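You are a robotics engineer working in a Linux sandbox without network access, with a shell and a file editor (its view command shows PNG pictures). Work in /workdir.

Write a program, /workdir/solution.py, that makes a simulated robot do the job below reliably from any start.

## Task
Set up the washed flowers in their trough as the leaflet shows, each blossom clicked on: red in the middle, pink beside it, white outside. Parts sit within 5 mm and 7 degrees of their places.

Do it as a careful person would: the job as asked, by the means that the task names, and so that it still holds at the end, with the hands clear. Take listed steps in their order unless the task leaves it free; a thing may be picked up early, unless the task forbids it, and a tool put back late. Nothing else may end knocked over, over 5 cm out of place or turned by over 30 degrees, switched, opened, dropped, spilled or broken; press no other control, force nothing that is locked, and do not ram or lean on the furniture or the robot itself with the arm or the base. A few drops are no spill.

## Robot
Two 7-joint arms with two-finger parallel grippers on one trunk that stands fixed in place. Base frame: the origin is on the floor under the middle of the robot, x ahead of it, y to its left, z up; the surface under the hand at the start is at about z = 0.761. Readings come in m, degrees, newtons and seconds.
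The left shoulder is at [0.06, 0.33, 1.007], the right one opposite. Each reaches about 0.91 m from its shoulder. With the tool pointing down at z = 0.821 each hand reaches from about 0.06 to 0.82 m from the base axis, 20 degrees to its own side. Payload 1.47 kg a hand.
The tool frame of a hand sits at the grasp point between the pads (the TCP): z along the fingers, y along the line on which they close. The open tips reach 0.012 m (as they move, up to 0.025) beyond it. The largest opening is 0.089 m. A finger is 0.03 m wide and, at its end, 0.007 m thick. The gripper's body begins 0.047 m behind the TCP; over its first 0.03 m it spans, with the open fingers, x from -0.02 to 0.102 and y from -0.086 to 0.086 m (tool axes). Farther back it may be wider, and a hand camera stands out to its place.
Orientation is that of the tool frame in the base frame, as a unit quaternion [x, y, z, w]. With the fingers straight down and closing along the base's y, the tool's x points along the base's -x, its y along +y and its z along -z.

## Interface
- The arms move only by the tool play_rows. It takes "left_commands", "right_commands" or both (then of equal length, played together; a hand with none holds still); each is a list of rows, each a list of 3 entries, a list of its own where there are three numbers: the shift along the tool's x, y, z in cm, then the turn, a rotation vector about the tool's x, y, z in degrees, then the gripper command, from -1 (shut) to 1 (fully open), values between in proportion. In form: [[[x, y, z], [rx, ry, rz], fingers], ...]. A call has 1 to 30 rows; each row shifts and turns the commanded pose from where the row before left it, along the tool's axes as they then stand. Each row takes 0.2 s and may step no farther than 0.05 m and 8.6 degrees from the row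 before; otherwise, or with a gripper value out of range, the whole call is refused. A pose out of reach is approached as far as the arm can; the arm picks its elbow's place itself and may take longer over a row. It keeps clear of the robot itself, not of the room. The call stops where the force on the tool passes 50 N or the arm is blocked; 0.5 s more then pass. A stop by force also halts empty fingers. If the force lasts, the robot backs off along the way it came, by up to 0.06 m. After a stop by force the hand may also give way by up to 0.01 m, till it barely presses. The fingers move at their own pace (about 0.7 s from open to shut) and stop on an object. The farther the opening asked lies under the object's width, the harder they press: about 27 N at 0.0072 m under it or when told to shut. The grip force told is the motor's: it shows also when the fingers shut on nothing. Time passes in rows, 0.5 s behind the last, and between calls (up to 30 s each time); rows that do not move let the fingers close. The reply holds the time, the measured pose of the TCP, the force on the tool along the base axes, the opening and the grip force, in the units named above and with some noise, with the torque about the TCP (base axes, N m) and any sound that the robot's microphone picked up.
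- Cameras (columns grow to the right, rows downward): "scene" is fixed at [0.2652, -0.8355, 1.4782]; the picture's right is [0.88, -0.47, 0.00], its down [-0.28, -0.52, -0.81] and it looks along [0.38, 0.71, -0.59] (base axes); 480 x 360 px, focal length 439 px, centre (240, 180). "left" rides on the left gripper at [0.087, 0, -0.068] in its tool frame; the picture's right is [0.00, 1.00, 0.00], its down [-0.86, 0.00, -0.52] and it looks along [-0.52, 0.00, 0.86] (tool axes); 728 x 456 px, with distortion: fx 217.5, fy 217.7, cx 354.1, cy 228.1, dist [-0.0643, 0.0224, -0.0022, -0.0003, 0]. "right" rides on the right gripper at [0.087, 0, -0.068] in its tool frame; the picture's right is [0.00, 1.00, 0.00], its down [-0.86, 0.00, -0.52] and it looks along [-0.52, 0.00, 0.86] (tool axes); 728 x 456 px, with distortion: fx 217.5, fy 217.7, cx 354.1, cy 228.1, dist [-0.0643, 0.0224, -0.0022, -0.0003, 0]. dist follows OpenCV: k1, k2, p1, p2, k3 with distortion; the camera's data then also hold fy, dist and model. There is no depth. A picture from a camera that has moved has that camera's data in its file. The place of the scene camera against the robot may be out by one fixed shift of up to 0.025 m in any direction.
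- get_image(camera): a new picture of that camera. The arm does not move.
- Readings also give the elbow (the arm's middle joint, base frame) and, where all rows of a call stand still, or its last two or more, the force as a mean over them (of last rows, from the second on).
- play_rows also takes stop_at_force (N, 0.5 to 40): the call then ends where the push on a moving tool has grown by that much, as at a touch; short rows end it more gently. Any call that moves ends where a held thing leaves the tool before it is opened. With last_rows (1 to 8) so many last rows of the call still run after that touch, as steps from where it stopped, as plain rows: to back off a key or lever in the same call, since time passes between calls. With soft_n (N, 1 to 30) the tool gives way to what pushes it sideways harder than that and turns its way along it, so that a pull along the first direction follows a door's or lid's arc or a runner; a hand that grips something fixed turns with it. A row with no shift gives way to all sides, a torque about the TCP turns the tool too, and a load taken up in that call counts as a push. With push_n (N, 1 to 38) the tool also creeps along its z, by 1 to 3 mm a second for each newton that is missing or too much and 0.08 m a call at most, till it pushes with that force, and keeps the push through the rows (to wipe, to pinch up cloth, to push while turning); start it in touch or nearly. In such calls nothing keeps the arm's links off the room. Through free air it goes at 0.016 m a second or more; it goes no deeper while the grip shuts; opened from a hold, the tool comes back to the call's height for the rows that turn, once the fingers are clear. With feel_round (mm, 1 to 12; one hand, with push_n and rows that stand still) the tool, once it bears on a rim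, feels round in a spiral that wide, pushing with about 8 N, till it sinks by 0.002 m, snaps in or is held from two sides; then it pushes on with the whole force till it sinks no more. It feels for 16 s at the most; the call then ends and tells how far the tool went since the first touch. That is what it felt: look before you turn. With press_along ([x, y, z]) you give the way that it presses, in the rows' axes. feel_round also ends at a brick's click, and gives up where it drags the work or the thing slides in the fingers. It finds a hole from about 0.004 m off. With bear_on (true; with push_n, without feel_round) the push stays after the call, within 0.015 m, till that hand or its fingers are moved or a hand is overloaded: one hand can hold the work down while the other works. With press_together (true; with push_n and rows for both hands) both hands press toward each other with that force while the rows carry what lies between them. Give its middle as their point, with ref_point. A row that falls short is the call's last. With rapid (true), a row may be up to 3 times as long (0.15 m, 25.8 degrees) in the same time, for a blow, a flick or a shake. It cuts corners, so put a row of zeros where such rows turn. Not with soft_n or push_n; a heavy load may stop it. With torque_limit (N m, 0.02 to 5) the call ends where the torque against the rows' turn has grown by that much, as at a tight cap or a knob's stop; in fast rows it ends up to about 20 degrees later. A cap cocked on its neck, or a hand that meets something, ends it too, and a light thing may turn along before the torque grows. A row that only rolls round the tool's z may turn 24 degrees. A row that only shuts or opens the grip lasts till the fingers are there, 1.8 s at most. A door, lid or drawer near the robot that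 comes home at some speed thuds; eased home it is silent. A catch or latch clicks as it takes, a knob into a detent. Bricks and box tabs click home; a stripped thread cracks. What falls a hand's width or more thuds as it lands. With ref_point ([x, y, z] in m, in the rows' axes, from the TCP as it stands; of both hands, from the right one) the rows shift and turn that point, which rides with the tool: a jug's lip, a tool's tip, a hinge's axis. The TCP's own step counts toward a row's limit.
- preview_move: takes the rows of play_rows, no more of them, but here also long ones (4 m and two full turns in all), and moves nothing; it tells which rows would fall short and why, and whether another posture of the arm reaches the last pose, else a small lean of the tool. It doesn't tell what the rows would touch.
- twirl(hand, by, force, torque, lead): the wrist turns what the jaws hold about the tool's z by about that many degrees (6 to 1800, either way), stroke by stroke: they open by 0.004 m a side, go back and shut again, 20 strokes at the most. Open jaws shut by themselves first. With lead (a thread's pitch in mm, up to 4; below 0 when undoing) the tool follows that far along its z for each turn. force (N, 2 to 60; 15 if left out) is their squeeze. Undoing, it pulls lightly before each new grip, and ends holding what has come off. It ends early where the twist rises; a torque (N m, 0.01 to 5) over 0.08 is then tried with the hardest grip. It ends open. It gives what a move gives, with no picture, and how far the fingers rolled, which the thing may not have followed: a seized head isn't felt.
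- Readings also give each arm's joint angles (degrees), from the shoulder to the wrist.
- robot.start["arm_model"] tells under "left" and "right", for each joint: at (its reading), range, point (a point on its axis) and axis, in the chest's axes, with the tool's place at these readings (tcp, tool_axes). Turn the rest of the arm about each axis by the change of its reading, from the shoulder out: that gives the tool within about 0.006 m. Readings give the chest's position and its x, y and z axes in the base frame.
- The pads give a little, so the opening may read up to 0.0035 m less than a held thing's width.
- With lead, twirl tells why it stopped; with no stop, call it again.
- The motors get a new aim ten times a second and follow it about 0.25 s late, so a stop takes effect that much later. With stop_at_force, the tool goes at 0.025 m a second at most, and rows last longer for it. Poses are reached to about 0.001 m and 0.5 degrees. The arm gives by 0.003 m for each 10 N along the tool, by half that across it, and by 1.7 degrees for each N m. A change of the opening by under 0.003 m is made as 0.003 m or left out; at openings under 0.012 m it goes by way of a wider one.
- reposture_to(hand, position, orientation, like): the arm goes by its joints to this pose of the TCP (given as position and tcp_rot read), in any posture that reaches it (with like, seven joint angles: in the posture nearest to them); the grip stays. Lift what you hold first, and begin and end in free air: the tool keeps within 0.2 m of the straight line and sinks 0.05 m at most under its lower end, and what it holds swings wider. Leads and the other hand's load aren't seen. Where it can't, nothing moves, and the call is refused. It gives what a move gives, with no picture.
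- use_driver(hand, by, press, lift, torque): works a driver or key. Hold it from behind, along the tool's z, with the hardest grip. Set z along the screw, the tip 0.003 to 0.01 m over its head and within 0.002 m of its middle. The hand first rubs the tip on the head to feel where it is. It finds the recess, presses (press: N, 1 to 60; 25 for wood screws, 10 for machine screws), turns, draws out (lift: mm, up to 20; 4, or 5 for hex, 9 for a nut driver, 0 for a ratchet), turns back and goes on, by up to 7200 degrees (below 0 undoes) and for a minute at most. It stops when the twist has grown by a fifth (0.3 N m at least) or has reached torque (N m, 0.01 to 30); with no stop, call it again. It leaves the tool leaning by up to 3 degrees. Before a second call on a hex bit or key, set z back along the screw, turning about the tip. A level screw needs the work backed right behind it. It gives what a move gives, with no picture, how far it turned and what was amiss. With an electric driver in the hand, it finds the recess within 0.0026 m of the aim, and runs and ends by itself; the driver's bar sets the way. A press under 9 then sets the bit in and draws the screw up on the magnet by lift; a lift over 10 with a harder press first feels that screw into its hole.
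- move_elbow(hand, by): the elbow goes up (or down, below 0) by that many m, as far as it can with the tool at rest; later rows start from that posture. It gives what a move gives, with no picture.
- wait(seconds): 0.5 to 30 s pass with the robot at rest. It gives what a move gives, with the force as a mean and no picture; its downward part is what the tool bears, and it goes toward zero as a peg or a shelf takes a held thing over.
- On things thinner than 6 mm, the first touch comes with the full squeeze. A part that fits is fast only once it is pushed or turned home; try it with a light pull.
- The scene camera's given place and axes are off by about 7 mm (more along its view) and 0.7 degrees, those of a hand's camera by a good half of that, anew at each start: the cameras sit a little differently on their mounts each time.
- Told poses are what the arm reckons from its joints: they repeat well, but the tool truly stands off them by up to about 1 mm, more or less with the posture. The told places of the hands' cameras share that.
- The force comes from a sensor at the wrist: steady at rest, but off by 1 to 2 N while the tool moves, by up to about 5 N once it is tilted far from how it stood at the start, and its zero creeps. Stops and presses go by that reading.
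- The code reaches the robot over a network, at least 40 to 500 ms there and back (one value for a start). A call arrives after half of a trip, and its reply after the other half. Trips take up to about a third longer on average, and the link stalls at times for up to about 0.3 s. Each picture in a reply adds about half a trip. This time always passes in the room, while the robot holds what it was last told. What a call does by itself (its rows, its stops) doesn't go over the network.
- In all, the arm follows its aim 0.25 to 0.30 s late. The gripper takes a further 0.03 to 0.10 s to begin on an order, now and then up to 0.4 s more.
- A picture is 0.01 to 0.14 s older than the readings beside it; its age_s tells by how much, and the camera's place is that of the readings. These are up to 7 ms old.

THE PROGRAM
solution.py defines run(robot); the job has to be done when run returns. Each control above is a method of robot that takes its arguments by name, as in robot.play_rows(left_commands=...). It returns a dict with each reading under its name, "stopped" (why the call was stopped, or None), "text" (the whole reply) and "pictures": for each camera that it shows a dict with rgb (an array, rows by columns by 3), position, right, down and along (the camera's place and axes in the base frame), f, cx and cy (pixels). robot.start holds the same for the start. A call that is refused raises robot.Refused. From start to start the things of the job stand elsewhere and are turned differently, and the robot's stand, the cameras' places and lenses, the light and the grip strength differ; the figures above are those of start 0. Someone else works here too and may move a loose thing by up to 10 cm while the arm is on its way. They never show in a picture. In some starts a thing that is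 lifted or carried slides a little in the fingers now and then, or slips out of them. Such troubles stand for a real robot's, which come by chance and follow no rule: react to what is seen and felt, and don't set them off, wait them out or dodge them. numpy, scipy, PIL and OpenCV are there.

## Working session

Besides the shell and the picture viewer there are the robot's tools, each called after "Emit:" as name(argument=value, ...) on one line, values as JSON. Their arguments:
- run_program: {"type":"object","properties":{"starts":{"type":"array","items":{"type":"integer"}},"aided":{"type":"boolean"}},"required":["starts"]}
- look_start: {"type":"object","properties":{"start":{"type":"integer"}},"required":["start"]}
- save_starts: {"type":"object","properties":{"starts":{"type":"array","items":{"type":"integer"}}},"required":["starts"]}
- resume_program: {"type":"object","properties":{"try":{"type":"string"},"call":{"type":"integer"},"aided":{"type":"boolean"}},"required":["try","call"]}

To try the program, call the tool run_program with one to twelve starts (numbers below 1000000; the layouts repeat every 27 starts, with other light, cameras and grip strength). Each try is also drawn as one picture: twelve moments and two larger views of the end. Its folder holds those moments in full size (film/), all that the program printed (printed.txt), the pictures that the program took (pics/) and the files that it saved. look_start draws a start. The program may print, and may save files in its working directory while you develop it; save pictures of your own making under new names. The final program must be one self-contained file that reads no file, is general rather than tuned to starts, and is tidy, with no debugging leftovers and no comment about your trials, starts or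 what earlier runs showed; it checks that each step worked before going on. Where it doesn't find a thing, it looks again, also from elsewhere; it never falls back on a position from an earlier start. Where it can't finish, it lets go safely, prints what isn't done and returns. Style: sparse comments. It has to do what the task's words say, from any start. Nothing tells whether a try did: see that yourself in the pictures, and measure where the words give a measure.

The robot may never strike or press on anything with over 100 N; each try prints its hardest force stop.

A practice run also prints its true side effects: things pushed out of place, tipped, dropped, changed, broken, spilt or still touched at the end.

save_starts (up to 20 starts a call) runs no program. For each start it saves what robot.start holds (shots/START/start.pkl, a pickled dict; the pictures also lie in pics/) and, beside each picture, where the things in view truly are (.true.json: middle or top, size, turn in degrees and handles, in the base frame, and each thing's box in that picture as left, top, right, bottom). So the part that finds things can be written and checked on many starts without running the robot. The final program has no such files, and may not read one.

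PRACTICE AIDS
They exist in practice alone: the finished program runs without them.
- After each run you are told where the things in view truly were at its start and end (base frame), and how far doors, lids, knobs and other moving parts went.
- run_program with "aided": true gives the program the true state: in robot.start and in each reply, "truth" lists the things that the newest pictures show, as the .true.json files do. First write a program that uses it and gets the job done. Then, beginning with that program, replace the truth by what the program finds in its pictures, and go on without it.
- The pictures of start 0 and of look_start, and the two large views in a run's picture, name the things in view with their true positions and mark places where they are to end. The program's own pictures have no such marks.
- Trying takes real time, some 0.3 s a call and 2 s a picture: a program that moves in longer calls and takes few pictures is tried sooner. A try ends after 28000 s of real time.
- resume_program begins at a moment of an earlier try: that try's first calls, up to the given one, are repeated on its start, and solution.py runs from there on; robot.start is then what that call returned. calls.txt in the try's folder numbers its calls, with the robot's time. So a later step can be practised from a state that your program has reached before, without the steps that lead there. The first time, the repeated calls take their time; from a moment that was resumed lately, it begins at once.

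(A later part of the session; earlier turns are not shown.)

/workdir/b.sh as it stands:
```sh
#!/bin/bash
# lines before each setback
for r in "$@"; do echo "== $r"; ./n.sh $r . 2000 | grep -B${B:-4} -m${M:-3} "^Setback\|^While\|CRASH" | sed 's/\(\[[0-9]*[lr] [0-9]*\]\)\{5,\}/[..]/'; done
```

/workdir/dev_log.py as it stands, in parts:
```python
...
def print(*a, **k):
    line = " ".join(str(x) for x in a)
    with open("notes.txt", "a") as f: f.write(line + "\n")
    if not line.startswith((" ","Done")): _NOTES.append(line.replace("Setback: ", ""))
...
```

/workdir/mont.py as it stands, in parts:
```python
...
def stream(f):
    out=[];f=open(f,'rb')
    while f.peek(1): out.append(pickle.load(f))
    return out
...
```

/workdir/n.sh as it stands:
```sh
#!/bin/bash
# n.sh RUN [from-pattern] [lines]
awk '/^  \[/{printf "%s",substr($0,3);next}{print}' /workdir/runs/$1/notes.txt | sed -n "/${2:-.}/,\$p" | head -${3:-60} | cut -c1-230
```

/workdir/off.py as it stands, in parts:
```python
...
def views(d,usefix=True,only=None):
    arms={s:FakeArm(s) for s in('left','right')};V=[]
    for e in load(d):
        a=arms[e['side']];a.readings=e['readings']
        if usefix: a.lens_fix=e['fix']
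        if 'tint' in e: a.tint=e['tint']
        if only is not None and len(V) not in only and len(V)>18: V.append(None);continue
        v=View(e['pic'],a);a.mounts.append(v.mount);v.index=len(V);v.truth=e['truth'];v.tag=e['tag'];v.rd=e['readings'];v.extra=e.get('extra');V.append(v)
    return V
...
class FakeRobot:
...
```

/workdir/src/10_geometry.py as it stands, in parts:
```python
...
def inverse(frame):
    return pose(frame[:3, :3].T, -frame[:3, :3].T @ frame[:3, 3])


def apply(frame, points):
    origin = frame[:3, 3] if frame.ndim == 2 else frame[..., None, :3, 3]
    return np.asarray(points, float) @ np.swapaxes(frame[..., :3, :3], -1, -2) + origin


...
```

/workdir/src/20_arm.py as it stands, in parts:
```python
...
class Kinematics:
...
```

Emit:
run_program(starts=[189,196,197,198,199,201,202,203,204,206,207,208])

```text
start 189: the program ran to its end; ended at 1225 s after 495 calls; force stops 0; side effects: none; picture: runs/023_start189/film.png
truly, at the start (base frame, m): stem holder middle [0.45, -0.111, 0.812], turned -71.0 degrees; leafy stem middle [0.385, 0.097, 0.779], turned 71.0 degrees; leafy stem middle [0.612, 0.154, 0.787], turned 165.0 degrees; leafy stem middle [0.461, 0.175, 0.787], turned -101.0 degrees; leafy stem middle [0.518, 0.145, 0.789], turned -39.0 degrees; leafy stem middle [0.411, 0.158, 0.785], turned 81.0 degrees; white blossom middle [0.544, -0.299, 0.793], turned 163.0 degrees; pink blossom middle [0.496, -0.235, 0.793], turned -88.0 degrees; red blossom middle [0.608, -0.375, 0.793], turned 33.0 degrees; pink blossom middle [0.584, -0.192, 0.793], turned -88.0 degrees; white blossom middle [0.438, -0.32, 0.793], turned -145.0 degrees; flower board middle [0.513, -0.024, 0.785], turned -88.0 degrees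; flower trough middle [0.573, -0.022, 0.797], turned -88.0 degrees; microfibre cloth middle [0.804, 0.035, 0.781], its own corners [[0.746, 0.097, 0.774], [0.743, 0.087, 0.78], [0.735, 0.085, 0.786], [0.751, 0.097, 0.791]], 28% lying open
truly, at the end (base frame, m): stem holder middle [0.572, -0.023, 0.818], turned 92.0 degrees; leafy stem middle [0.57, 0.021, 0.885], turned 55.0 degrees; leafy stem middle [0.571, -0.023, 0.896], turned 115.0 degrees; leafy stem middle [0.575, -0.109, 0.872], turned 59.0 degrees; leafy stem middle [0.574, -0.067, 0.885], turned 45.0 degrees; leafy stem middle [0.569, 0.063, 0.872], turned 62.0 degrees; white blossom middle [0.568, 0.099, 0.953], turned 90.0 degrees; pink blossom middle [0.575, -0.087, 0.972], turned -87.0 degrees; red blossom middle [0.571, -0.023, 0.985], turned 51.0 degrees; pink blossom middle [0.569, 0.042, 0.972], turned -54.0 degrees; white blossom middle [0.578, -0.145, 0.953], turned -158.0 degrees; flower leaflet middle [0.791, -0.374, 0.899], turned -88.0 degrees
the fingers did not get hold of the stem. x2 The flowers are set up.
real 1228 cpu 113 views 136 MB 255

start 196: the program ran to its end; ended at 974 s after 398 calls; force stops 0; side effects: none; picture: runs/023_start196/film.png
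truly, at the start (base frame, m): stem holder middle [0.446, 0.214, 0.807], turned 7.0 degrees; leafy stem middle [0.405, 0.32, 0.782], turned -39.0 degrees; leafy stem middle [0.621, 0.312, 0.777], turned 166.0 degrees; leafy stem middle [0.469, 0.249, 0.783], turned 83.0 degrees; leafy stem middle [0.446, 0.383, 0.783], turned 133.0 degrees; leafy stem middle [0.459, 0.128, 0.782], turned -180.0 degrees; white blossom middle [0.561, -0.172, 0.788], turned -89.0 degrees; pink blossom middle [0.407, -0.122, 0.788], turned 103.0 degrees; red blossom middle [0.567, -0.295, 0.788], turned -11.0 degrees; pink blossom middle [0.537, -0.1, 0.788], turned 32.0 degrees; white blossom middle [0.416, -0.193, 0.788], turned -177.0 degrees; flower board middle [0.49, 0.076, 0.78], turned -89.0 degrees; flower trough middle [0.55, 0.078, 0.792], turned -89.0 degrees
truly, at the end (base frame, m): stem holder middle [0.55, 0.079, 0.813], turned -89.0 degrees; leafy stem middle [0.548, 0.165, 0.867], turned 108.0 degrees; leafy stem middle [0.552, -0.006, 0.867], turned 133.0 degrees; leafy stem middle [0.548, 0.124, 0.881], turned -127.0 degrees; leafy stem middle [0.55, 0.035, 0.881], turned -164.0 degrees; leafy stem middle [0.549, 0.079, 0.891], turned 125.0 degrees; white blossom middle [0.555, -0.042, 0.949], turned -72.0 degrees; pink blossom middle [0.547, 0.144, 0.967], turned 151.0 degrees; red blossom middle [0.549, 0.079, 0.981], turned -25.0 degrees; pink blossom middle [0.55, 0.015, 0.967], turned 31.0 degrees; white blossom middle [0.548, 0.202, 0.948], turned -147.0 degrees; flower board middle [0.49, 0.076, 0.78], turned -89.0 degrees; flower leaflet middle [0.782, -0.272, 0.894], turned -92.0 degrees; flower trough middle [0.55, 0.078, 0.792], turned -89.0 degrees
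The flowers are set up.
real 1047 cpu 96 views 95 MB 255

start 197: the program ran to its end; ended at 1695 s after 740 calls; force stops 0; side effects: none; picture: runs/023_start197/film.png
truly, at the start (base frame, m): stem holder middle [0.538, 0.002, 0.796], turned 96.0 degrees; leafy stem middle [0.66, 0.232, 0.77], turned -42.0 degrees; leafy stem middle [0.453, 0.291, 0.765], turned 61.0 degrees; leafy stem middle [0.493, 0.351, 0.771], turned 13.0 degrees; leafy stem middle [0.687, 0.383, 0.771], turned 179.0 degrees; leafy stem middle [0.477, 0.19, 0.77], turned -121.0 degrees; white blossom middle [0.629, -0.201, 0.777], turned -174.0 degrees; pink blossom middle [0.566, -0.147, 0.777], turned 91.0 degrees; red blossom middle [0.621, -0.289, 0.777], turned 81.0 degrees; pink blossom middle [0.671, -0.129, 0.777], turned -139.0 degrees; white blossom middle [0.449, -0.235, 0.777], turned 67.0 degrees; flower board middle [0.56, 0.06, 0.769], turned -92.0 degrees; flower trough middle [0.62, 0.058, 0.781], turned -92.0 degrees
truly, at the end (base frame, m): stem holder middle [0.62, 0.059, 0.802], turned 88.0 degrees; leafy stem middle [0.618, -0.027, 0.856], turned 28.0 degrees; leafy stem middle [0.619, 0.015, 0.87], turned 91.0 degrees; leafy stem middle [0.621, 0.059, 0.88], turned 120.0 degrees; leafy stem middle [0.623, 0.145, 0.856], turned 96.0 degrees; leafy stem middle [0.621, 0.103, 0.87], turned 70.0 degrees; white blossom middle [0.623, 0.181, 0.937], turned -71.0 degrees; pink blossom middle [0.622, 0.123, 0.957], turned 179.0 degrees; red blossom middle [0.621, 0.059, 0.97], turned 135.0 degrees; pink blossom middle [0.619, -0.006, 0.957], turned -168.0 degrees; flower board middle [0.56, 0.06, 0.769], turned -92.0 degrees
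the right arm fell short. the white blossom is not where it was seen. the white blossom and its seat were not seen clearly. The flowers are set up.
real 1680 cpu 171 views 182 MB 267

start 198: the program ran to its end; ended at 977 s after 420 calls; force stops 0; side effects: none; picture: runs/023_start198/film.png
truly, at the start (base frame, m): stem holder middle [0.443, 0.064, 0.806], turned -89.0 degrees; leafy stem middle [0.6, 0.308, 0.776], turned -152.0 degrees; leafy stem middle [0.527, 0.076, 0.78], turned -9.0 degrees; leafy stem middle [0.514, 0.34, 0.778], turned -2.0 degrees; leafy stem middle [0.614, 0.119, 0.778], turned -77.0 degrees; leafy stem middle [0.409, 0.212, 0.78], turned 174.0 degrees; white blossom middle [0.59, -0.254, 0.787], turned 69.0 degrees; pink blossom middle [0.51, -0.221, 0.787], turned -96.0 degrees; red blossom middle [0.605, -0.395, 0.787], turned -133.0 degrees; pink blossom middle [0.614, -0.174, 0.787], turned 100.0 degrees; white blossom middle [0.459, -0.392, 0.787], turned -66.0 degrees; flower board middle [0.523, -0.044, 0.779], turned -84.0 degrees; flower trough middle [0.583, -0.038, 0.79], turned -84.0 degrees; flower leaflet middle [0.825, -0.376, 0.892], turned -77.0 degrees
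truly, at the end (base frame, m): stem holder middle [0.582, -0.039, 0.812], turned -84.0 degrees; leafy stem middle [0.573, 0.046, 0.865], turned 113.0 degrees; leafy stem middle [0.586, -0.083, 0.879], turned 76.0 degrees; leafy stem middle [0.582, -0.039, 0.89], turned 68.0 degrees; leafy stem middle [0.591, -0.125, 0.865], turned 20.0 degrees; leafy stem middle [0.577, 0.005, 0.879], turned 89.0 degrees; white blossom middle [0.57, 0.083, 0.947], turned 30.0 degrees; pink blossom middle [0.576, 0.025, 0.966], turned -91.0 degrees; red blossom middle [0.582, -0.039, 0.979], turned -99.0 degrees; pink blossom middle [0.589, -0.103, 0.966], turned 77.0 degrees; white blossom middle [0.595, -0.161, 0.947], turned -55.0 degrees; tall wardrobe door middle [0.5, 0.814, 1.021], turned to 0.0 degrees (shut 0.0, open 100.0); flower leaflet middle [0.825, -0.376, 0.892], turned -77.0 degrees
truly, parts that move: tall wardrobe door turns from 0 (shut) to 100 (open) degrees: 0 at the start, 0 to 0 on the way, 0 at the end
The flowers are set up.
real 1076 cpu 96 views 105 MB 259

start 199: the program ran to its end; ended at 945 s after 429 calls; force stops 0; side effects: none; picture: runs/023_start199/film.png
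truly, at the start (base frame, m): stem holder middle [0.593, -0.079, 0.813], turned -92.0 degrees; leafy stem middle [0.753, 0.297, 0.784], turned 44.0 degrees; leafy stem middle [0.771, 0.152, 0.785], turned -170.0 degrees; leafy stem middle [0.697, 0.05, 0.788], turned 116.0 degrees; leafy stem middle [0.638, 0.275, 0.785], turned -38.0 degrees; leafy stem middle [0.585, 0.071, 0.788], turned -118.0 degrees; white blossom middle [0.743, -0.325, 0.794], turned 127.0 degrees; pink blossom middle [0.629, -0.299, 0.794], turned 113.0 degrees; red blossom middle [0.701, -0.459, 0.794], turned 79.0 degrees; pink blossom middle [0.709, -0.231, 0.794], turned 94.0 degrees; white blossom middle [0.612, -0.41, 0.794], turned 81.0 degrees; tall wardrobe door middle [0.745, 0.772, 1.028], turned to 0.0 degrees (shut 0.0, open 100.0)
truly, at the end (base frame, m): stem holder middle [0.702, -0.085, 0.819], turned -92.0 degrees; leafy stem middle [0.703, -0.04, 0.886], turned 72.0 degrees; leafy stem middle [0.698, -0.17, 0.873], turned 65.0 degrees; leafy stem middle [0.7, -0.129, 0.886], turned 84.0 degrees; leafy stem middle [0.705, 0.001, 0.873], turned 47.0 degrees; leafy stem middle [0.702, -0.085, 0.897], turned 54.0 degrees; white blossom middle [0.697, -0.207, 0.954], turned 126.0 degrees; pink blossom middle [0.704, -0.02, 0.973], turned 110.0 degrees; red blossom middle [0.702, -0.085, 0.986], turned 107.0 degrees; pink blossom middle [0.699, -0.149, 0.973], turned 45.0 degrees; white blossom middle [0.706, 0.038, 0.954], turned 110.0 degrees
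truly, parts that move: tall wardrobe door turns from 0 (shut) to 100 (open) degrees: 0 at the start, 0 to 0 on the way, 0 at the end
the stem slipped out of the fingers. The flowers are set up.
real 1064 cpu 106 views 114 MB 257

start 201: the program ran to its end; ended at 1217 s after 517 calls; force stops 0; side effects: none; picture: runs/023_start201/film.png
truly, at the start (base frame, m): stem holder middle [0.458, -0.078, 0.8], turned 92.0 degrees; leafy stem middle [0.607, 0.174, 0.779], turned 118.0 degrees; leafy stem middle [0.635, 0.177, 0.776], turned 97.0 degrees; leafy stem middle [0.57, 0.461, 0.767], turned 77.0 degrees; leafy stem middle [0.619, 0.245, 0.775], turned -26.0 degrees; leafy stem middle [0.539, 0.312, 0.775], turned 142.0 degrees; white blossom middle [0.61, -0.223, 0.781], turned -96.0 degrees; pink blossom middle [0.42, -0.225, 0.781], turned 125.0 degrees; red blossom middle [0.573, -0.34, 0.781], turned -99.0 degrees; pink blossom middle [0.595, -0.16, 0.781], turned 79.0 degrees; white blossom middle [0.534, -0.255, 0.781], turned -178.0 degrees; flower board middle [0.574, 0.033, 0.773], turned -96.0 degrees; flower trough middle [0.634, 0.026, 0.785], turned -96.0 degrees
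truly, at the end (base frame, m): stem holder middle [0.633, 0.024, 0.806], turned 84.0 degrees; leafy stem middle [0.643, 0.11, 0.86], turned 52.0 degrees; leafy stem middle [0.628, -0.02, 0.874], turned 53.0 degrees; leafy stem middle [0.638, 0.068, 0.874], turned -135.0 degrees; leafy stem middle [0.624, -0.061, 0.86], turned 67.0 degrees; leafy stem middle [0.634, 0.024, 0.884], turned 28.0 degrees; white blossom middle [0.648, 0.146, 0.941], turned 0.0 degrees; pink blossom middle [0.64, 0.088, 0.961], turned 150.0 degrees; red blossom middle [0.634, 0.024, 0.974], turned -165.0 degrees; pink blossom middle [0.626, -0.04, 0.961], turned 40.0 degrees; white blossom middle [0.621, -0.098, 0.941], turned -172.0 degrees; flower leaflet middle [0.807, -0.365, 0.887], turned -97.0 degrees
the holder is not where it was seen. the fingers did not get hold of the stem. The flowers are set up.
real 1317 cpu 137 views 145 MB 255

start 202: the program ran to its end; ended at 930 s after 384 calls; force stops 0; side effects: none; picture: runs/023_start202/film.png
truly, at the start (base frame, m): stem holder middle [0.472, 0.041, 0.807], turned 123.0 degrees; leafy stem middle [0.433, 0.474, 0.781], turned 128.0 degrees; leafy stem middle [0.506, 0.474, 0.781], turned -64.0 degrees; leafy stem middle [0.449, 0.434, 0.781], turned 157.0 degrees; leafy stem middle [0.427, 0.353, 0.781], turned 20.0 degrees; leafy stem middle [0.429, 0.208, 0.781], turned -144.0 degrees; white blossom middle [0.601, -0.116, 0.788], turned -85.0 degrees; pink blossom middle [0.453, -0.084, 0.788], turned 178.0 degrees; red blossom middle [0.637, -0.228, 0.788], turned -13.0 degrees; pink blossom middle [0.633, -0.045, 0.788], turned 22.0 degrees; white blossom middle [0.529, -0.188, 0.788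], turned -152.0 degrees; flower board middle [0.517, 0.128, 0.78], turned -85.0 degrees; flower trough middle [0.577, 0.133, 0.791], turned -85.0 degrees
truly, at the end (base frame, m): stem holder middle [0.576, 0.134, 0.813], turned 95.0 degrees; leafy stem middle [0.58, 0.09, 0.88], turned 33.0 degrees; leafy stem middle [0.576, 0.134, 0.891], turned 137.0 degrees; leafy stem middle [0.569, 0.22, 0.866], turned -10.0 degrees; leafy stem middle [0.583, 0.049, 0.866], turned 62.0 degrees; leafy stem middle [0.572, 0.178, 0.88], turned 102.0 degrees; white blossom middle [0.566, 0.256, 0.947], turned 8.0 degrees; pink blossom middle [0.571, 0.198, 0.967], turned -103.0 degrees; red blossom middle [0.576, 0.134, 0.98], turned 22.0 degrees; pink blossom middle [0.582, 0.07, 0.967], turned 103.0 degrees; white blossom middle [0.587, 0.013, 0.948], turned -162.0 degrees; flower board middle [0.517, 0.128, 0.78], turned -85.0 degrees; flower trough middle [0.577, 0.133, 0.791], turned -85.0 degrees
truly, parts that move: nozzle turns from 0 (shut) to 90 (open) degrees: 0 at the start, 0 to 0 on the way, 0 at the end; trigger turns from 0 (shut) to 22 (open) degrees: -0 at the start, -0 to -0 on the way, -0 at the end
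The flowers are set up.
real 1025 cpu 90 views 96 MB 251

start 203: the program ran to its end; ended at 1787 s after 851 calls; force stops 0; side effects: none; picture: runs/023_start203/film.png
truly, at the start (base frame, m): stem holder middle [0.54, 0.068, 0.807], turned -91.0 degrees; leafy stem middle [0.539, 0.317, 0.781], turned -53.0 degrees; leafy stem middle [0.526, 0.238, 0.779], turned -93.0 degrees; leafy stem middle [0.65, 0.185, 0.793], turned -48.0 degrees; leafy stem middle [0.615, 0.466, 0.776], turned -94.0 degrees; leafy stem middle [0.61, 0.257, 0.781], turned 61.0 degrees; white blossom middle [0.746, -0.167, 0.788], turned 12.0 degrees; pink blossom middle [0.609, -0.14, 0.788], turned -88.0 degrees; red blossom middle [0.665, -0.302, 0.788], turned -113.0 degrees; pink blossom middle [0.675, -0.071, 0.788], turned -63.0 degrees; white blossom middle [0.634, -0.219, 0.788], turned -118.0 degrees; flower board middle [0.626, 0.071, 0.78], turned -88.0 degrees; flower trough middle [0.686, 0.073, 0.791], turned -88.0 degrees
truly, at the end (base frame, m): stem holder middle [0.687, 0.075, 0.813], turned -88.0 degrees; leafy stem middle [0.688, 0.031, 0.88], turned 46.0 degrees; leafy stem middle [0.684, 0.161, 0.866], turned 91.0 degrees; leafy stem middle [0.687, 0.075, 0.891], turned -153.0 degrees; leafy stem middle [0.685, 0.119, 0.88], turned 154.0 degrees; leafy stem middle [0.69, -0.011, 0.866], turned 70.0 degrees; white blossom middle [0.692, -0.047, 0.948], turned 14.0 degrees; pink blossom middle [0.685, 0.14, 0.967], turned -88.0 degrees; red blossom middle [0.687, 0.075, 0.98], turned 101.0 degrees; pink blossom middle [0.689, 0.011, 0.967], turned -74.0 degrees; white blossom middle [0.682, 0.197, 0.947], turned 76.0 degrees
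the red blossom is not where it was seen. x2 the fingers did not get hold of the red blossom. no red blossom was found. x3 The flowers are set up.
real 1695 cpu 183 views 266 MB 255

start 204: the program ran to its end; ended at 1061 s after 457 calls; force stops 0; side effects: none; picture: runs/023_start204/film.png
truly, at the start (base frame, m): stem holder middle [0.602, -0.111, 0.796], turned -93.0 degrees; leafy stem middle [0.817, 0.235, 0.765], turned 39.0 degrees; leafy stem middle [0.574, 0.072, 0.77], turned -55.0 degrees; leafy stem middle [0.813, 0.109, 0.763], turned -155.0 degrees; leafy stem middle [0.628, 0.132, 0.787], turned 49.0 degrees; leafy stem middle [0.588, 0.173, 0.77], turned 123.0 degrees; white blossom middle [0.704, -0.367, 0.777], turned -93.0 degrees; pink blossom middle [0.532, -0.3, 0.777], turned -154.0 degrees; red blossom middle [0.718, -0.476, 0.777], turned -146.0 degrees; pink blossom middle [0.683, -0.251, 0.777], turned 159.0 degrees; white blossom middle [0.543, -0.379, 0.777], turned -25.0 degrees; flower board middle [0.652, -0.114, 0.769], turned -93.0 degrees; flower trough middle [0.712, -0.117, 0.781], turned -93.0 degrees
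truly, at the end (base frame, m): stem holder middle [0.71, -0.119, 0.802], turned -93.0 degrees; leafy stem middle [0.714, -0.033, 0.856], turned 40.0 degrees; leafy stem middle [0.71, -0.119, 0.88], turned 10.0 degrees; leafy stem middle [0.706, -0.204, 0.856], turned -171.0 degrees; leafy stem middle [0.712, -0.074, 0.869], turned -86.0 degrees; leafy stem middle [0.708, -0.163, 0.869], turned 60.0 degrees; white blossom middle [0.716, 0.003, 0.937], turned 10.0 degrees; pink blossom middle [0.712, -0.054, 0.956], turned 161.0 degrees; red blossom middle [0.71, -0.119, 0.969], turned -105.0 degrees; pink blossom middle [0.707, -0.183, 0.956], turned 156.0 degrees; white blossom middle [0.706, -0.24, 0.937], turned -27.0 degrees
The flowers are set up.
real 1170 cpu 120 views 113 MB 251

start 206: the program ran to its end; ended at 870 s after 406 calls; force stops 0; side effects: none; picture: runs/023_start206/film.png
truly, at the start (base frame, m): stem holder middle [0.447, -0.032, 0.81], turned -90.0 degrees; leafy stem middle [0.408, 0.293, 0.785], turned -159.0 degrees; leafy stem middle [0.427, 0.174, 0.785], turned -103.0 degrees; leafy stem middle [0.383, 0.011, 0.785], turned -6.0 degrees; leafy stem middle [0.474, 0.108, 0.785], turned 128.0 degrees; leafy stem middle [0.483, 0.165, 0.787], turned 112.0 degrees; white blossom middle [0.562, -0.282, 0.791], turned -90.0 degrees; pink blossom middle [0.446, -0.263, 0.791], turned 66.0 degrees; red blossom middle [0.515, -0.421, 0.783], turned -137.0 degrees; pink blossom middle [0.562, -0.202, 0.791], turned -90.0 degrees; white blossom middle [0.479, -0.344, 0.791], turned -59.0 degrees; flower board middle [0.497, -0.032, 0.783], turned -90.0 degrees; flower trough middle [0.557, -0.032, 0.795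], turned -90.0 degrees
truly, at the end (base frame, m): stem holder middle [0.558, -0.033, 0.816], turned 90.0 degrees; leafy stem middle [0.558, -0.077, 0.884], turned 82.0 degrees; leafy stem middle [0.558, -0.119, 0.87], turned 28.0 degrees; leafy stem middle [0.558, -0.033, 0.894], turned 37.0 degrees; leafy stem middle [0.558, 0.012, 0.884], turned 84.0 degrees; leafy stem middle [0.558, 0.053, 0.87], turned -63.0 degrees; white blossom middle [0.557, 0.09, 0.951], turned -72.0 degrees; pink blossom middle [0.557, -0.097, 0.971], turned 67.0 degrees; red blossom middle [0.558, -0.033, 0.984], turned -108.0 degrees; pink blossom middle [0.559, 0.032, 0.971], turned -59.0 degrees; white blossom middle [0.559, -0.155, 0.951], turned -72.0 degrees; flower leaflet middle [0.746, -0.385, 0.897], turned -89.0 degrees; tall wardrobe door middle [0.562, 0.824, 1.025], turned to 0.0 degrees (shut 0.0, open 100.0)
truly, parts that move: tall wardrobe door turns from 0 (shut) to 100 (open) degrees: 0 at the start, 0 to 0 on the way, 0 at the end; nozzle turns from 0 (shut) to 90 (open) degrees: 0 at the start, 0 to 0 on the way, 0 at the end
The flowers are set up.
real 961 cpu 89 views 107 MB 255

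start 207: the program ran to its end; ended at 950 s after 420 calls; force stops 0; side effects: none; picture: runs/023_start207/film.png
truly, at the start (base frame, m): stem holder middle [0.633, 0.005, 0.816], turned -89.0 degrees; leafy stem middle [0.556, 0.119, 0.791], turned -18.0 degrees; leafy stem middle [0.657, 0.14, 0.793], turned -177.0 degrees; leafy stem middle [0.614, 0.364, 0.787], turned -162.0 degrees; leafy stem middle [0.529, -0.016, 0.785], turned -64.0 degrees; leafy stem middle [0.59, 0.19, 0.791], turned 22.0 degrees; white blossom middle [0.727, -0.256, 0.797], turned 172.0 degrees; pink blossom middle [0.568, -0.254, 0.797], turned -148.0 degrees; red blossom middle [0.788, -0.335, 0.797], turned 72.0 degrees; pink blossom middle [0.726, -0.149, 0.797], turned -27.0 degrees; white blossom middle [0.649, -0.333, 0.797], turned -148.0 degrees; flower board middle [0.645, -0.001, 0.789], turned -84.0 degrees; flower trough middle [0.704, 0.006, 0.8], turned -84.0 degrees
truly, at the end (base frame, m): stem holder middle [0.703, 0.006, 0.822], turned -84.0 degrees; leafy stem middle [0.698, 0.05, 0.889], turned 103.0 degrees; leafy stem middle [0.704, 0.006, 0.9], turned 103.0 degrees; leafy stem middle [0.712, -0.08, 0.875], turned 69.0 degrees; leafy stem middle [0.695, 0.091, 0.875], turned 113.0 degrees; leafy stem middle [0.709, -0.039, 0.889], turned 81.0 degrees; white blossom middle [0.715, -0.116, 0.957], turned -139.0 degrees; pink blossom middle [0.696, 0.07, 0.976], turned -50.0 degrees; red blossom middle [0.704, 0.006, 0.989], turned 108.0 degrees; pink blossom middle [0.711, -0.059, 0.976], turned -66.0 degrees; white blossom middle [0.691, 0.127, 0.957], turned -113.0 degrees
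The flowers are set up.
real 1074 cpu 105 views 104 MB 247

start 208: the program ran to its end; ended at 1016 s after 440 calls; force stops 0; side effects: none; picture: runs/023_start208/film.png
truly, at the start (base frame, m): stem holder middle [0.518, 0.086, 0.812], turned -54.0 degrees; leafy stem middle [0.527, 0.217, 0.787], turned -146.0 degrees; leafy stem middle [0.54, 0.368, 0.784], turned -33.0 degrees; leafy stem middle [0.692, 0.177, 0.784], turned 59.0 degrees; leafy stem middle [0.612, 0.118, 0.787], turned 139.0 degrees; leafy stem middle [0.741, 0.182, 0.783], turned 152.0 degrees; white blossom middle [0.757, -0.265, 0.793], turned -115.0 degrees; pink blossom middle [0.563, -0.211, 0.793], turned -65.0 degrees; red blossom middle [0.699, -0.365, 0.793], turned 14.0 degrees; pink blossom middle [0.685, -0.177, 0.793], turned -143.0 degrees; white blossom middle [0.623, -0.295, 0.793], turned -83.0 degrees; flower board middle [0.614, -0.004, 0.785], turned -83.0 degrees
truly, at the end (base frame, m): stem holder middle [0.673, 0.003, 0.818], turned -83.0 degrees; leafy stem middle [0.668, 0.048, 0.885], turned 89.0 degrees; leafy stem middle [0.673, 0.003, 0.896], turned 3.0 degrees; leafy stem middle [0.663, 0.089, 0.871], turned -115.0 degrees; leafy stem middle [0.683, -0.082, 0.871], turned -177.0 degrees; leafy stem middle [0.678, -0.041, 0.885], turned -97.0 degrees; white blossom middle [0.687, -0.118, 0.953], turned -125.0 degrees; pink blossom middle [0.666, 0.068, 0.972], turned 15.0 degrees; red blossom middle [0.673, 0.003, 0.985], turned -24.0 degrees; pink blossom middle [0.68, -0.061, 0.972], turned -156.0 degrees; white blossom middle [0.66, 0.125, 0.953], turned -61.0 degrees
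the stem slipped out of the fingers. The flowers are set up.
real 1128 cpu 118 views 114 MB 253
```

View /workdir/runs/023_start197/film.png

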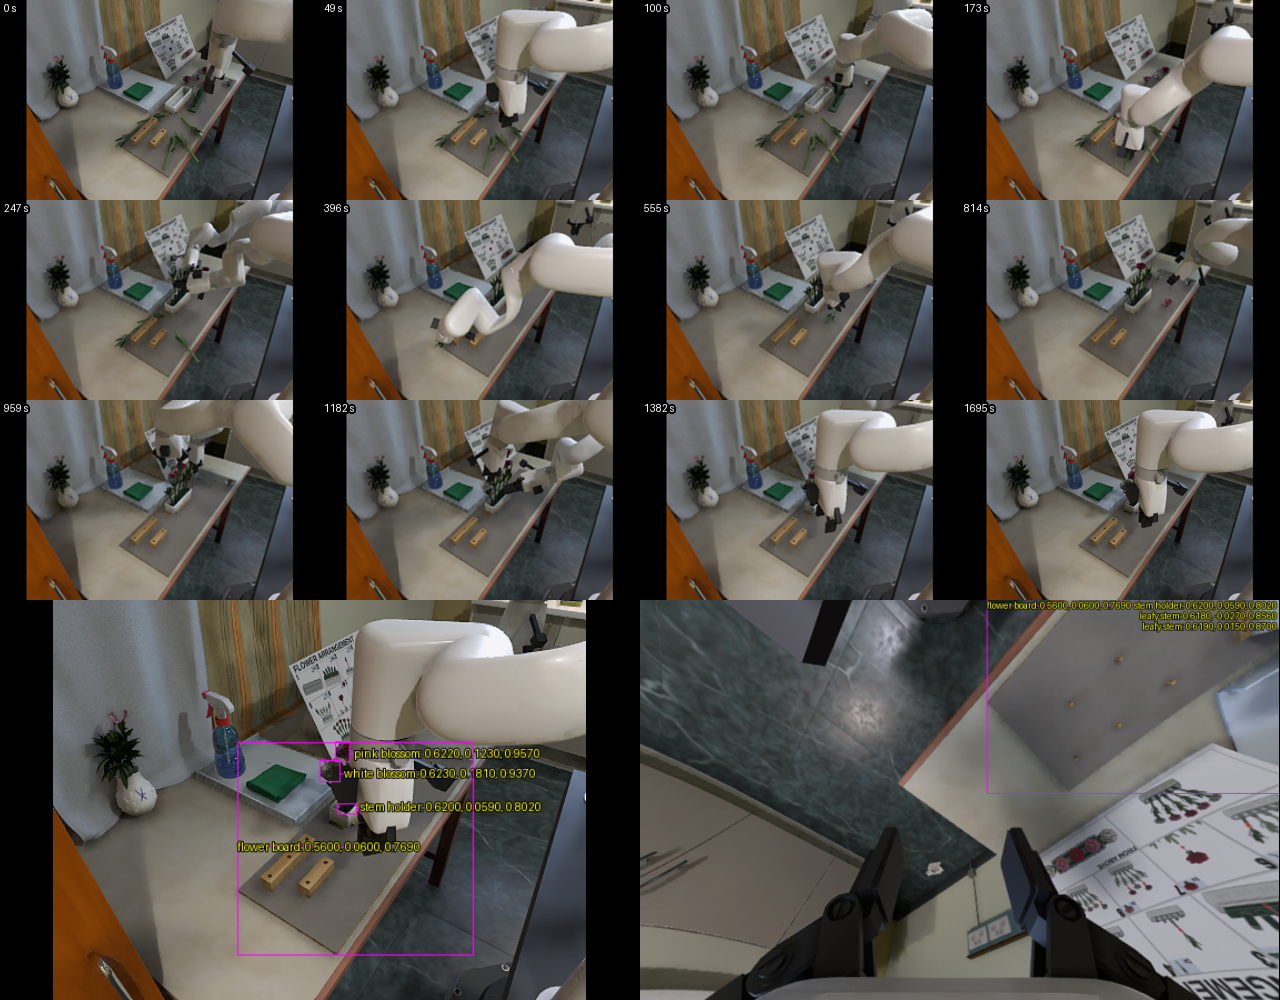

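```bash
cd /workdir && ./n.sh 023_start197 "Done: inner right pink" 80 | sed 's/\(\[[0-9]*[lr] [0-9]*\]\)\{5,\}/[..]/'; B=4 M=1 ./b.sh 023_start197; ./n.sh 023_start203 "Done: outer right stem" 48 | sed 's/\(\[[0-9]*[lr] [0-9]*\]\)\{5,\}/[..\1]/'
```

```text
Done: inner right pink blossom.
  choose white blossom [-164.8 -296.8 -0.5 -164.8 -296.8 26.5] left  [3.0 0.8 0.7] call 452
[115l 1014][116l 1023]  fit96 socket [0.0 0.0 0.0 0.0 0.0 0.0] 0.00 115x,116x
[117l 1027]  fit97 socket [0.0 0.0 0.0 0.0 0.0 0.0] 0.00 115x,116x,117x
Setback: the white blossom is not where it was seen.
[..]  fit98 trough [-0.3 -0.7 0.4 0.0 0.0 -0.0] 0.91 119,121,124,126x,130
  stock w[19, -257] w[-127, -250]
  choose white blossom [19.3 -256.8 -0.3 19.3 -256.8 26.7] left  [3.8 1.7 0.4] call 502
[132l 1115][133l 1121]  fit113 socket [-4.1 -2.4 -1.6 -0.0 0.0 0.0] 0.70 132,133
[134l 1133]  took left white blossom 0.0344 tilt 28 tip [4.7 0.0 18.2] call 516
[135r 1158][136r 1166]  fit114 socket [0.0 0.4 -0.0 0.1 -1.7 -0.0] 0.98 135,136
  fit115 pin [-1.4 1.9 3.5 -0.0 -0.0 -0.0] 0.98 135,136
  stop l 1172.7 touch  0.0451
  lower 2.0
  stop l 1174.8 None snap 0.0451
  lower 0.1 12
Done: outer left white blossom.
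  choose white blossom [-126.5 -249.9 38.5 -126.5 -249.9 11.5] left ASIDE [7.4 1.7 0.7] call 532
[137l 1210][138l 1217]  fit116 socket [0.4 4.9 2.2 -0.0 -0.0 -0.0] 0.74 137,138
[139l 1222]  took left white blossom 0.0336 tilt 120 tip [4.3 0.0 19.5] call 547
  choose white blossom [-135.5 -60.4 14.7 -110.4 -60.2 24.8] left ASIDE [5.3 0.1 0.2] call 552
[140l 1250][141l 1258]  fit117 socket [4.1 -5.5 -4.9 -1.9 1.7 0.0] 0.64 140,141
[142l 1271]  took left white blossom 0.0344 tilt 80 tip [5.9 0.0 26.0] call 567
  choose white blossom [-135.2 -60.0 14.2 -110.1 -60.0 24.2] left ASIDE [5.7 0.5 0.2] call 572
[143l 1303][144l 1312]  fit118 socket [-0.3 -5.4 -3.6 7.4 2.6 -0.0] 0.49 143,144
[145l 1314]  fit119 socket [1.6 -4.8 -5.5 -5.6 -4.9 -0.0] 0.68 143,144,145
[146l 1321]  took left white blossom 0.0353 tilt 28 tip [4.7 0.0 18.2] call 586
  stop l 1334.3 touch  0.0353
  choose white blossom [-109.5 -60.6 2.3 -109.5 -60.6 29.3] right  [1.9 0.5 0.5] call 590
[147r 1349][148r 1358]  fit120 socket [3.4 -6.0 -4.5 0.0 -0.0 0.0] 0.74 147,148
[149r 1368]  took right white blossom 0.0339 tilt 0 tip [0.0 0.0 17.0] call 606
[150l 1390][151l 1406]  fit121 socket [-1.1 0.8 1.2 -0.3 -1.2 -0.0] 0.13 150x,151x
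  fit122 pin [-3.1 -1.3 0.1 0.0 -0.0 0.0] 0.79 150,151
[152l 1417]  fit123 socket [-1.0 -0.6 0.4 3.3 0.7 0.0] 0.29 150x,151x,152
  fit124 pin [-3.4 -1.4 0.0 0.0 -0.0 0.0] 0.73 150,151,152
[153l 1428]  fit125 socket [-2.1 -0.8 1.5 2.4 -1.8 0.0] 0.31 150x,151x,152,153
  fit126 pin [-3.2 -1.6 0.1 0.0 -0.0 0.0] 0.77 150,151,152,153
  fit127 socket [-1.6 -1.2 1.0 3.0 0.5 0.0] 0.49 152,153
  fit128 pin [-3.3 -1.6 0.1 0.0 -0.0 0.0] 0.79 152,153
  stop r 1432.9 touch  0.0448
  lower 15.4
  stop r 1440.1 sank  0.0448
[154l 1450][155l 1466]  fit129 socket [0.0 0.0 0.0 -0.0 0.0 -0.0] 0.00 154x,155x
  fit130 pin [-4.4 -0.5 -0.8 0.0 -0.0 0.0] 0.94 154,155
[156l 1476]  fit131 socket [-1.9 3.5 4.6 -0.6 -0.6 -0.0] 0.17 154x,155x,156
  fit132 pin [-4.7 -0.4 -0.5 0.0 -0.0 0.0] 0.86 154,155,156
[157l 1491]  fit133 socket [-6.7 -0.9 6.3 -1.8 -1.2 0.0] 0.19 154x,155x,156,157x
  fit134 pin [-4.7 -0.3 -0.3 0.0 -0.0 0.0] 0.88 154,155,156,157
[158l 1496]  fit135 socket [-6.4 -0.4 6.3 -2.8 -1.6 0.0] 0.17 154x,155x,156,157x,158x
  fit136 pin [-4.5 -0.5 -0.3 0.0 -0.0 0.0] 0.91 154,155,156,157,158
Setback: the white blossom and its seat were not seen clearly.
  stop r 1511.8 touch  0.0448
[..]  stock w[-138, -38]
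  choose white blossom [-137.6 -37.6 -5.9 -137.6 -37.6 21.1] right  [1.9 0.6 0.3] call 697
[173r 1592][174r 1603]  fit152 socket [-0.1 -2.2 1.0 3.3 -5.3 0.0] 0.72 173,174
[175r 1616]  took right white blossom 0.0353 tilt 52 tip [7.9 0.0 20.8] call 711
[176l 1639][177l 1648]  fit153 socket [0.5 -1.8 0.1 -3.3 -11.0 0.0] 0.94 176,177
  fit154 pin [-3.9 -1.3 0.2 0.0 -0.0 0.0] 0.89 176,177
[178l 1650][179l 1658]  fit155 socket [-0.6 0.1 0.3 -3.7 -0.8 0.0] 0.98 178,179
  fit156 pin [-0.2 -0.0 -0.2 0.0 -0.0 0.0] 0.89 178,179
  stop r 1663.6 touch  0.0468
  lower 4.4
  stop r 1666.2 touch snap 0.0468
  lower 2.0 12
Done: outer right white blossom.
[180l 1672][181l 1679]  fit157 flower [-0.3 -1.0 1.5 0.1 0.3 0.0] 0.98 180,181
Done: middle flower upright.
The flowers are set up.
== 023_start197
  lower 4.5
  lower 1.6 12
  lower 0.3 24
  lower -0.3 36
Setback: the right arm fell short.
Done: outer right stem.
  choose red blossom [-35.8 -376.0 2.4 -35.8 -376.0 29.4] right  [3.0 0.3 0.6] call 233
[74r 491][75r 503]  fit63 socket [2.5 -1.5 1.4 2.3 3.6 0.0] 0.62 74,75x
[76r 507]  fit64 socket [1.6 0.4 -0.7 1.3 4.3 0.0] 0.30 74,75x,76x
[77r 512]  fit65 socket [-2.9 0.3 2.8 2.6 3.2 0.0] 0.34 74,75x,76x,77x
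Setback: the red blossom is not where it was seen.
[..[91r 578]]  stock p[-88, -210] r[-24, -290] w[52, -246] p[-14, -143] w[252, 439]
  choose red blossom [-23.8 -290.1 37.2 -23.8 -290.1 10.2] right ASIDE [7.9 1.9 0.8] call 282
[92r 586][93r 592]  fit81 socket [5.7 6.1 5.6 0.0 -0.0 0.0] 0.81 92,93
[94r 603]  stop r 606.4 touch  0.0605
Setback: the fingers did not get hold of the red blossom.
[..[108r 667]]  stock p[-15, -147] p[-11, -288] w[50, -247] w[-45, -267]
[..[122r 730]]  fit94 trough [0.0 -0.4 -0.0 0.0 0.0 -0.1] 0.85 109,111,114,115,117x,121
  stock p[-87, -212] p[-12, -287] w[48, -245] w[-48, -275]
Setback: no red blossom was found.
[..[137r 806]]  stock p[-89, -209] w[51, -245] p[-14, -141] w[-39, -271]
[..[152r 879]]  stock p[-86, -210] p[-12, -286] w[52, -242] w[-45, -268]
Setback: no red blossom was found.
[..[166r 944]]  stock p[-87, -213] p[-14, -284] w[48, -244] w[-44, -270]
[..[180r 1009]]  fit141 trough [-0.6 0.6 0.5 0.0 0.0 0.1] 0.89 167,168,170,173,175,179
  stock p[-18, -143] p[-87, -210] w[47, -245] w[-16, -284]
Setback: no red blossom was found.
[..[194r 1065]]  stock p[-84, -212] p[-14, -146] w[49, -245] w[-45, -276]
[..[209r 1135]]  stock p[-88, -211] p[-18, -143] r[-13, -286] w[49, -245] w[-42,
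  choose white blossom [-42.0 -270.5 -5.3 -42.0 -270.5 21.7] right ASIDE [2.1 0.7 0.3] call 588
[210r 1144][211r 1154]  fit181 socket [-3.4 0.5 0.4 -0.0 0.0 0.0] 0.79 210,211
[212r 1161]  took right white blossom 0.0348 tilt 0 tip [0.0 0.0 17.0] call 601
  stop r 1176.2 touch  0.0348
  choose red blossom [-13.0 -286.1 36.3 -13.0 -286.1 9.3] right ASIDE [8.3 1.9 1.4] call 605
[213r 1188][214r 1195]  fit182 socket [3.7 -4.3 2.6 0.0 0.0 0.0] 0.81 213,214
[215r 1201]  took right red blossom 0.0351 tilt 135 tip [3.5 0.0 20.5] call 618
  choose red blossom [-134.6 59.7 15.0 -109.7 59.7 25.3] left ASIDE [5.8 0.6 0.6] call 624
[216l 1244][217l 1251]  fit183 socket [2.3 -3.5 0.6 -7.1 -0.6 -0.0] 0.55 216,217x
[218l 1256]  fit184 socket [-0.3 -1.4 -6.7 4.6 5.3 -0.0] 0.72 216,217x,218
[219l 1263]  took left red blossom 0.034 tilt 52 tip [7.9 0.0 20.8] call 640
  stop l 1277.1 touch  0.034
  choose red blossom [-135.5 59.7 5.6 -135.5 59.6 32.6] left  [2.8 0.9 0.5] call 644
[220l 1290][221l 1302]  fit185 socket [3.3 -5.3 -2.0 0.0 -0.0 0.0] 0.27 220,221x
[222l 1305]  fit186 socket [1.9 -3.7 -1.4 0.0 -0.0 -0.0] 0.23 220,221x,222x
[223l 1311]  fit187 socket [-2.9 0.7 -2.0 5.5 -1.4 0.0] 0.60 220,221x,222x,223x
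Setback: the red blossom is not where it was seen.
[..[238r 1378]]  stock p[-84, -214] w[50, -245] p[-19, -144] w[-114, -119] r[-13
  choose red blossom [-138.0 64.3 7.0 -131.9 87.5 19.4] left  [3.6 1.3 0.6] call 695
[239l 1387][240l 1392]  fit202 socket [3.4 -1.7 -5.6 4.3 -6.1 -0.0] 0.89 239,240
[241l 1401]  took left red blossom 0.0356 tilt 28 tip [4.7 0.0 18.2] call 707
[242r 1421][243r 1433]  fit203 socket [2.4 -1.2 -1.4 -2.7 -4.3 -0.0] 0.91 242,243
  fit204 pin [1.1 1.3 -1.1 -0.0 0.0 0.0] 0.83 242,243
  stop l 1439.7 touch snap 0.0459
```

```bash
cd /workdir && ./n.sh 023_start197 . 2000 | grep -B16 -A14 "fell short" | sed 's/\(\[[0-9]*[lr] [0-9]*\]\)\{5,\}/[..]/'; cat fv.py;  python mont.py 023_start197 149 150 151 180
```

```text
  lower 5.5
  stop r 669.8 touch snap 0.0445
  lower 4.5 12
Done: middle red blossom.
  choose pink blossom [-51.9 -204.7 2.4 -51.9 -204.7 29.4] right  [3.0 0.3 0.6] call 306
[84r 691][85r 698]  fit71 socket [-2.8 4.2 -4.4 0.0 0.0 0.0] 0.82 84,85
[86r 707]  took right pink blossom 0.0336 tilt 28 tip [4.7 0.0 18.2] call 319
[87l 734][88l 745]  fit72 socket [-0.7 -0.1 -1.1 -1.8 -7.3 -0.0] 0.81 87,88
  fit73 pin [0.5 0.8 0.5 -0.0 0.0 -0.0] 0.79 87,88
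[89l 748][90l 759]  fit74 socket [-0.2 -0.5 -0.1 0.1 -2.4 -0.0] 0.81 89,90
  fit75 pin [1.0 0.0 -0.2 -0.0 0.0 -0.0] 0.89 89,90
  stop r 764.6 touch  0.0445
  lower 4.5
  lower 1.6 12
  lower 0.3 24
  lower -0.3 36
Setback: the right arm fell short.
  stop r 796.4 touch  0.0445
[..]  stock w[-165, -297] w[12, -258] p[53, -187] p[-140, -59]
  choose pink blossom [-139.9 -59.2 -0.6 -139.9 -59.2 26.4] left  [1.8 0.6 0.4] call 397
[105l 879][106l 889]  fit90 socket [-2.3 -4.1 -2.2 -0.0 0.0 0.0] 0.78 105,106
[107l 896]  took left pink blossom 0.0336 tilt 0 tip [0.0 0.0 17.0] call 410
[108r 916][109r 924]  fit91 socket [0.3 0.4 0.9 1.3 1.0 -0.0] 0.94 108,109
  fit92 pin [-1.6 -0.1 0.6 -0.0 -0.0 -0.0] 0.89 108,109
  stop l 930.2 touch  0.0445
  lower 3.8
  stop l 933.1 touch snap 0.0445
  lower 2.2 12
Done: inner left pink blossom.
  choose pink blossom [52.7 -186.9 2.7 52.7 -186.9 29.7] right  [2.6 0.8 0.8] call 423
[110r 944][111r 951]  fit93 socket [-3.2 -2.1 1.2 0.0 -0.0 0.0] 0.87 110,111
from off import *
# fv.py RUN fit[,fit] fit[,fit] ...
d=sys.argv[1];F=pickle.load(open(f'runs/{d}/fits.pkl','rb'));G=[[F[int(i)] for i in a.split(',')] for a in sys.argv[2:]]
V=views(d,only={i for g in G for f in g for i in f['views']});ims=[]
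O=dict(socket=(socket_outline,8,.04),pin=(pin_outline,160,.04),foot=(partial(foot_outline,top=45),10,.06),holder=(holder_outline,40,.11),stem=(stem_outline,80,.11),planted=(planted_outline,100,.08),trough=(trough_outline,40,.12))
for g in G:
    for i in g[0]['views']:
        v=V[i];o,h,r=O[g[0]['name']];c=along(g[0]['frame'],h);w=int(min(440,2*r*230/max(.05,apply(inverse(v.frame),c)[2])))
        im,dr=around(v,c,w,w,300/w)
        for f,col in zip(g,[(0,0,255),(255,255,0)]):
            e=O[f['name']][0](f['frame'],v)
            if len(e): dr(e[:,0],col)
        ims.append(lab(im,f"{i}{v.arm.side[0]} "+''.join('o' if i in f['good'] else 'x' for f in g)))
grid(ims,min(5,len(ims)))
```

View /workdir/v/a.png

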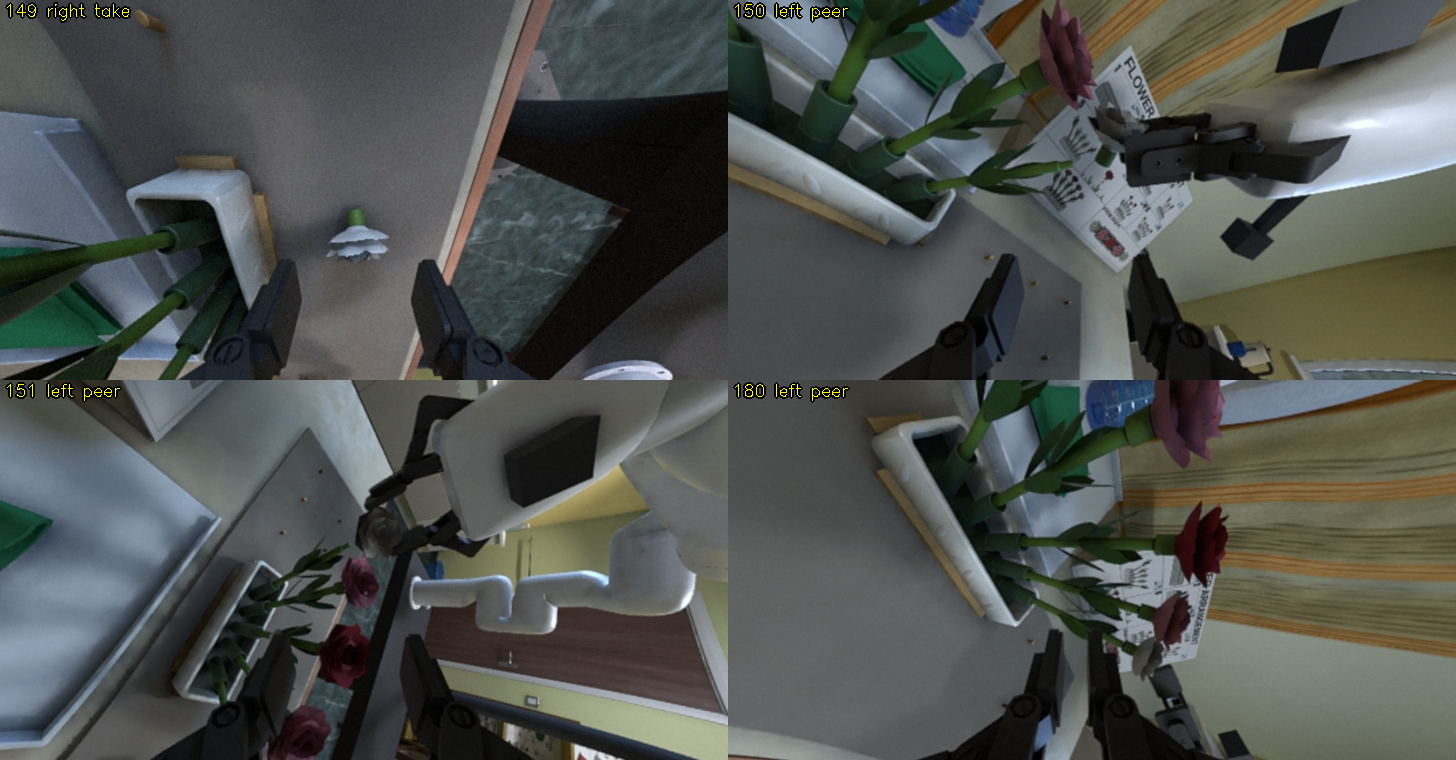

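```bash
cd /workdir && python - <<'EOF'
from off import *
for c in stream('runs/023_start197/calls.pkl'):
    t=c['state']['readings']['clock'];r=c.get('reply')
    if 755<t<785 and r and 'right_commands' in c['args']: print(r['clock'],(apply(inverse(c['state']['bench']),r['right_position'])*1e3).round(1),r['right_contact_force'],np.round(r['right_joint angles']),r['text'][:230].replace('\n',' ') if 'short' in r['text'] else '')
print(Kinematics(FakeRobot(197).start,'right').range.T)
EOF
python fv.py 023_start197 116 117 119 120; cp v/a.png v/b.png; python fv.py 023_start203 65 81 184 187 202
```

```text
760.3 [  0.2  72.  237.1] [-0.8, 0.0, 0.0] [ 39.  59.   2.  25.  -3.  87. -19.] 
761.2 [  0.1  71.9 236.7] [-0.6, 0.3, -0.2] [ 40.  58.   1.  27.  -3.  86. -19.] 
764.6 [  0.2  69.8 223.4] [0.0, 0.5, 2.1] [ 39.  52.   2.  41.  -3.  78. -19.] 
767.1 [  1.6  69.9 220.4] [0.1, 3.5, 10.6] [ 39.  56.   1.  34.  -3.  82. -19.] 
769.1 [  2.2  69.5 219.1] [0.4, 4.3, 18.4] [ 39.  53.   1.  39.  -3.  79. -18.] 
771.2 [  1.9  69.2 218.5] [0.9, 6.0, 25.7] [ 39.  51.   2.  43.  -3.  76. -18.] 
774.5 [ -0.8  69.8 221.4] [-0.3, 0.1, -1.0] [ 40.  65.   1.  16.  -3.  91. -19.] clock: 774.5 left_position: [0.5254, 0.0899, 0.9192] left_tcp_rot: [0.732, 0.023, 0.609, -0.303] left_contact_force: [-0.3, -0.8, 1.3] left_ft_torque: [-0.09, 0.17, 0.08] left_width: 0.0179 left_finger_force: 0.0 left_joint angles
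789.5 [-112.1   28.2  247.5] [-0.7, 0.0, 0.2] [ 35.  30.  10.  70.  -0.  81. -62.] 
[[-175. -116. -175.   -3. -175.  -95. -175.]
 [ 175.  118.  175.  181.  175.  178.  175.]]
```

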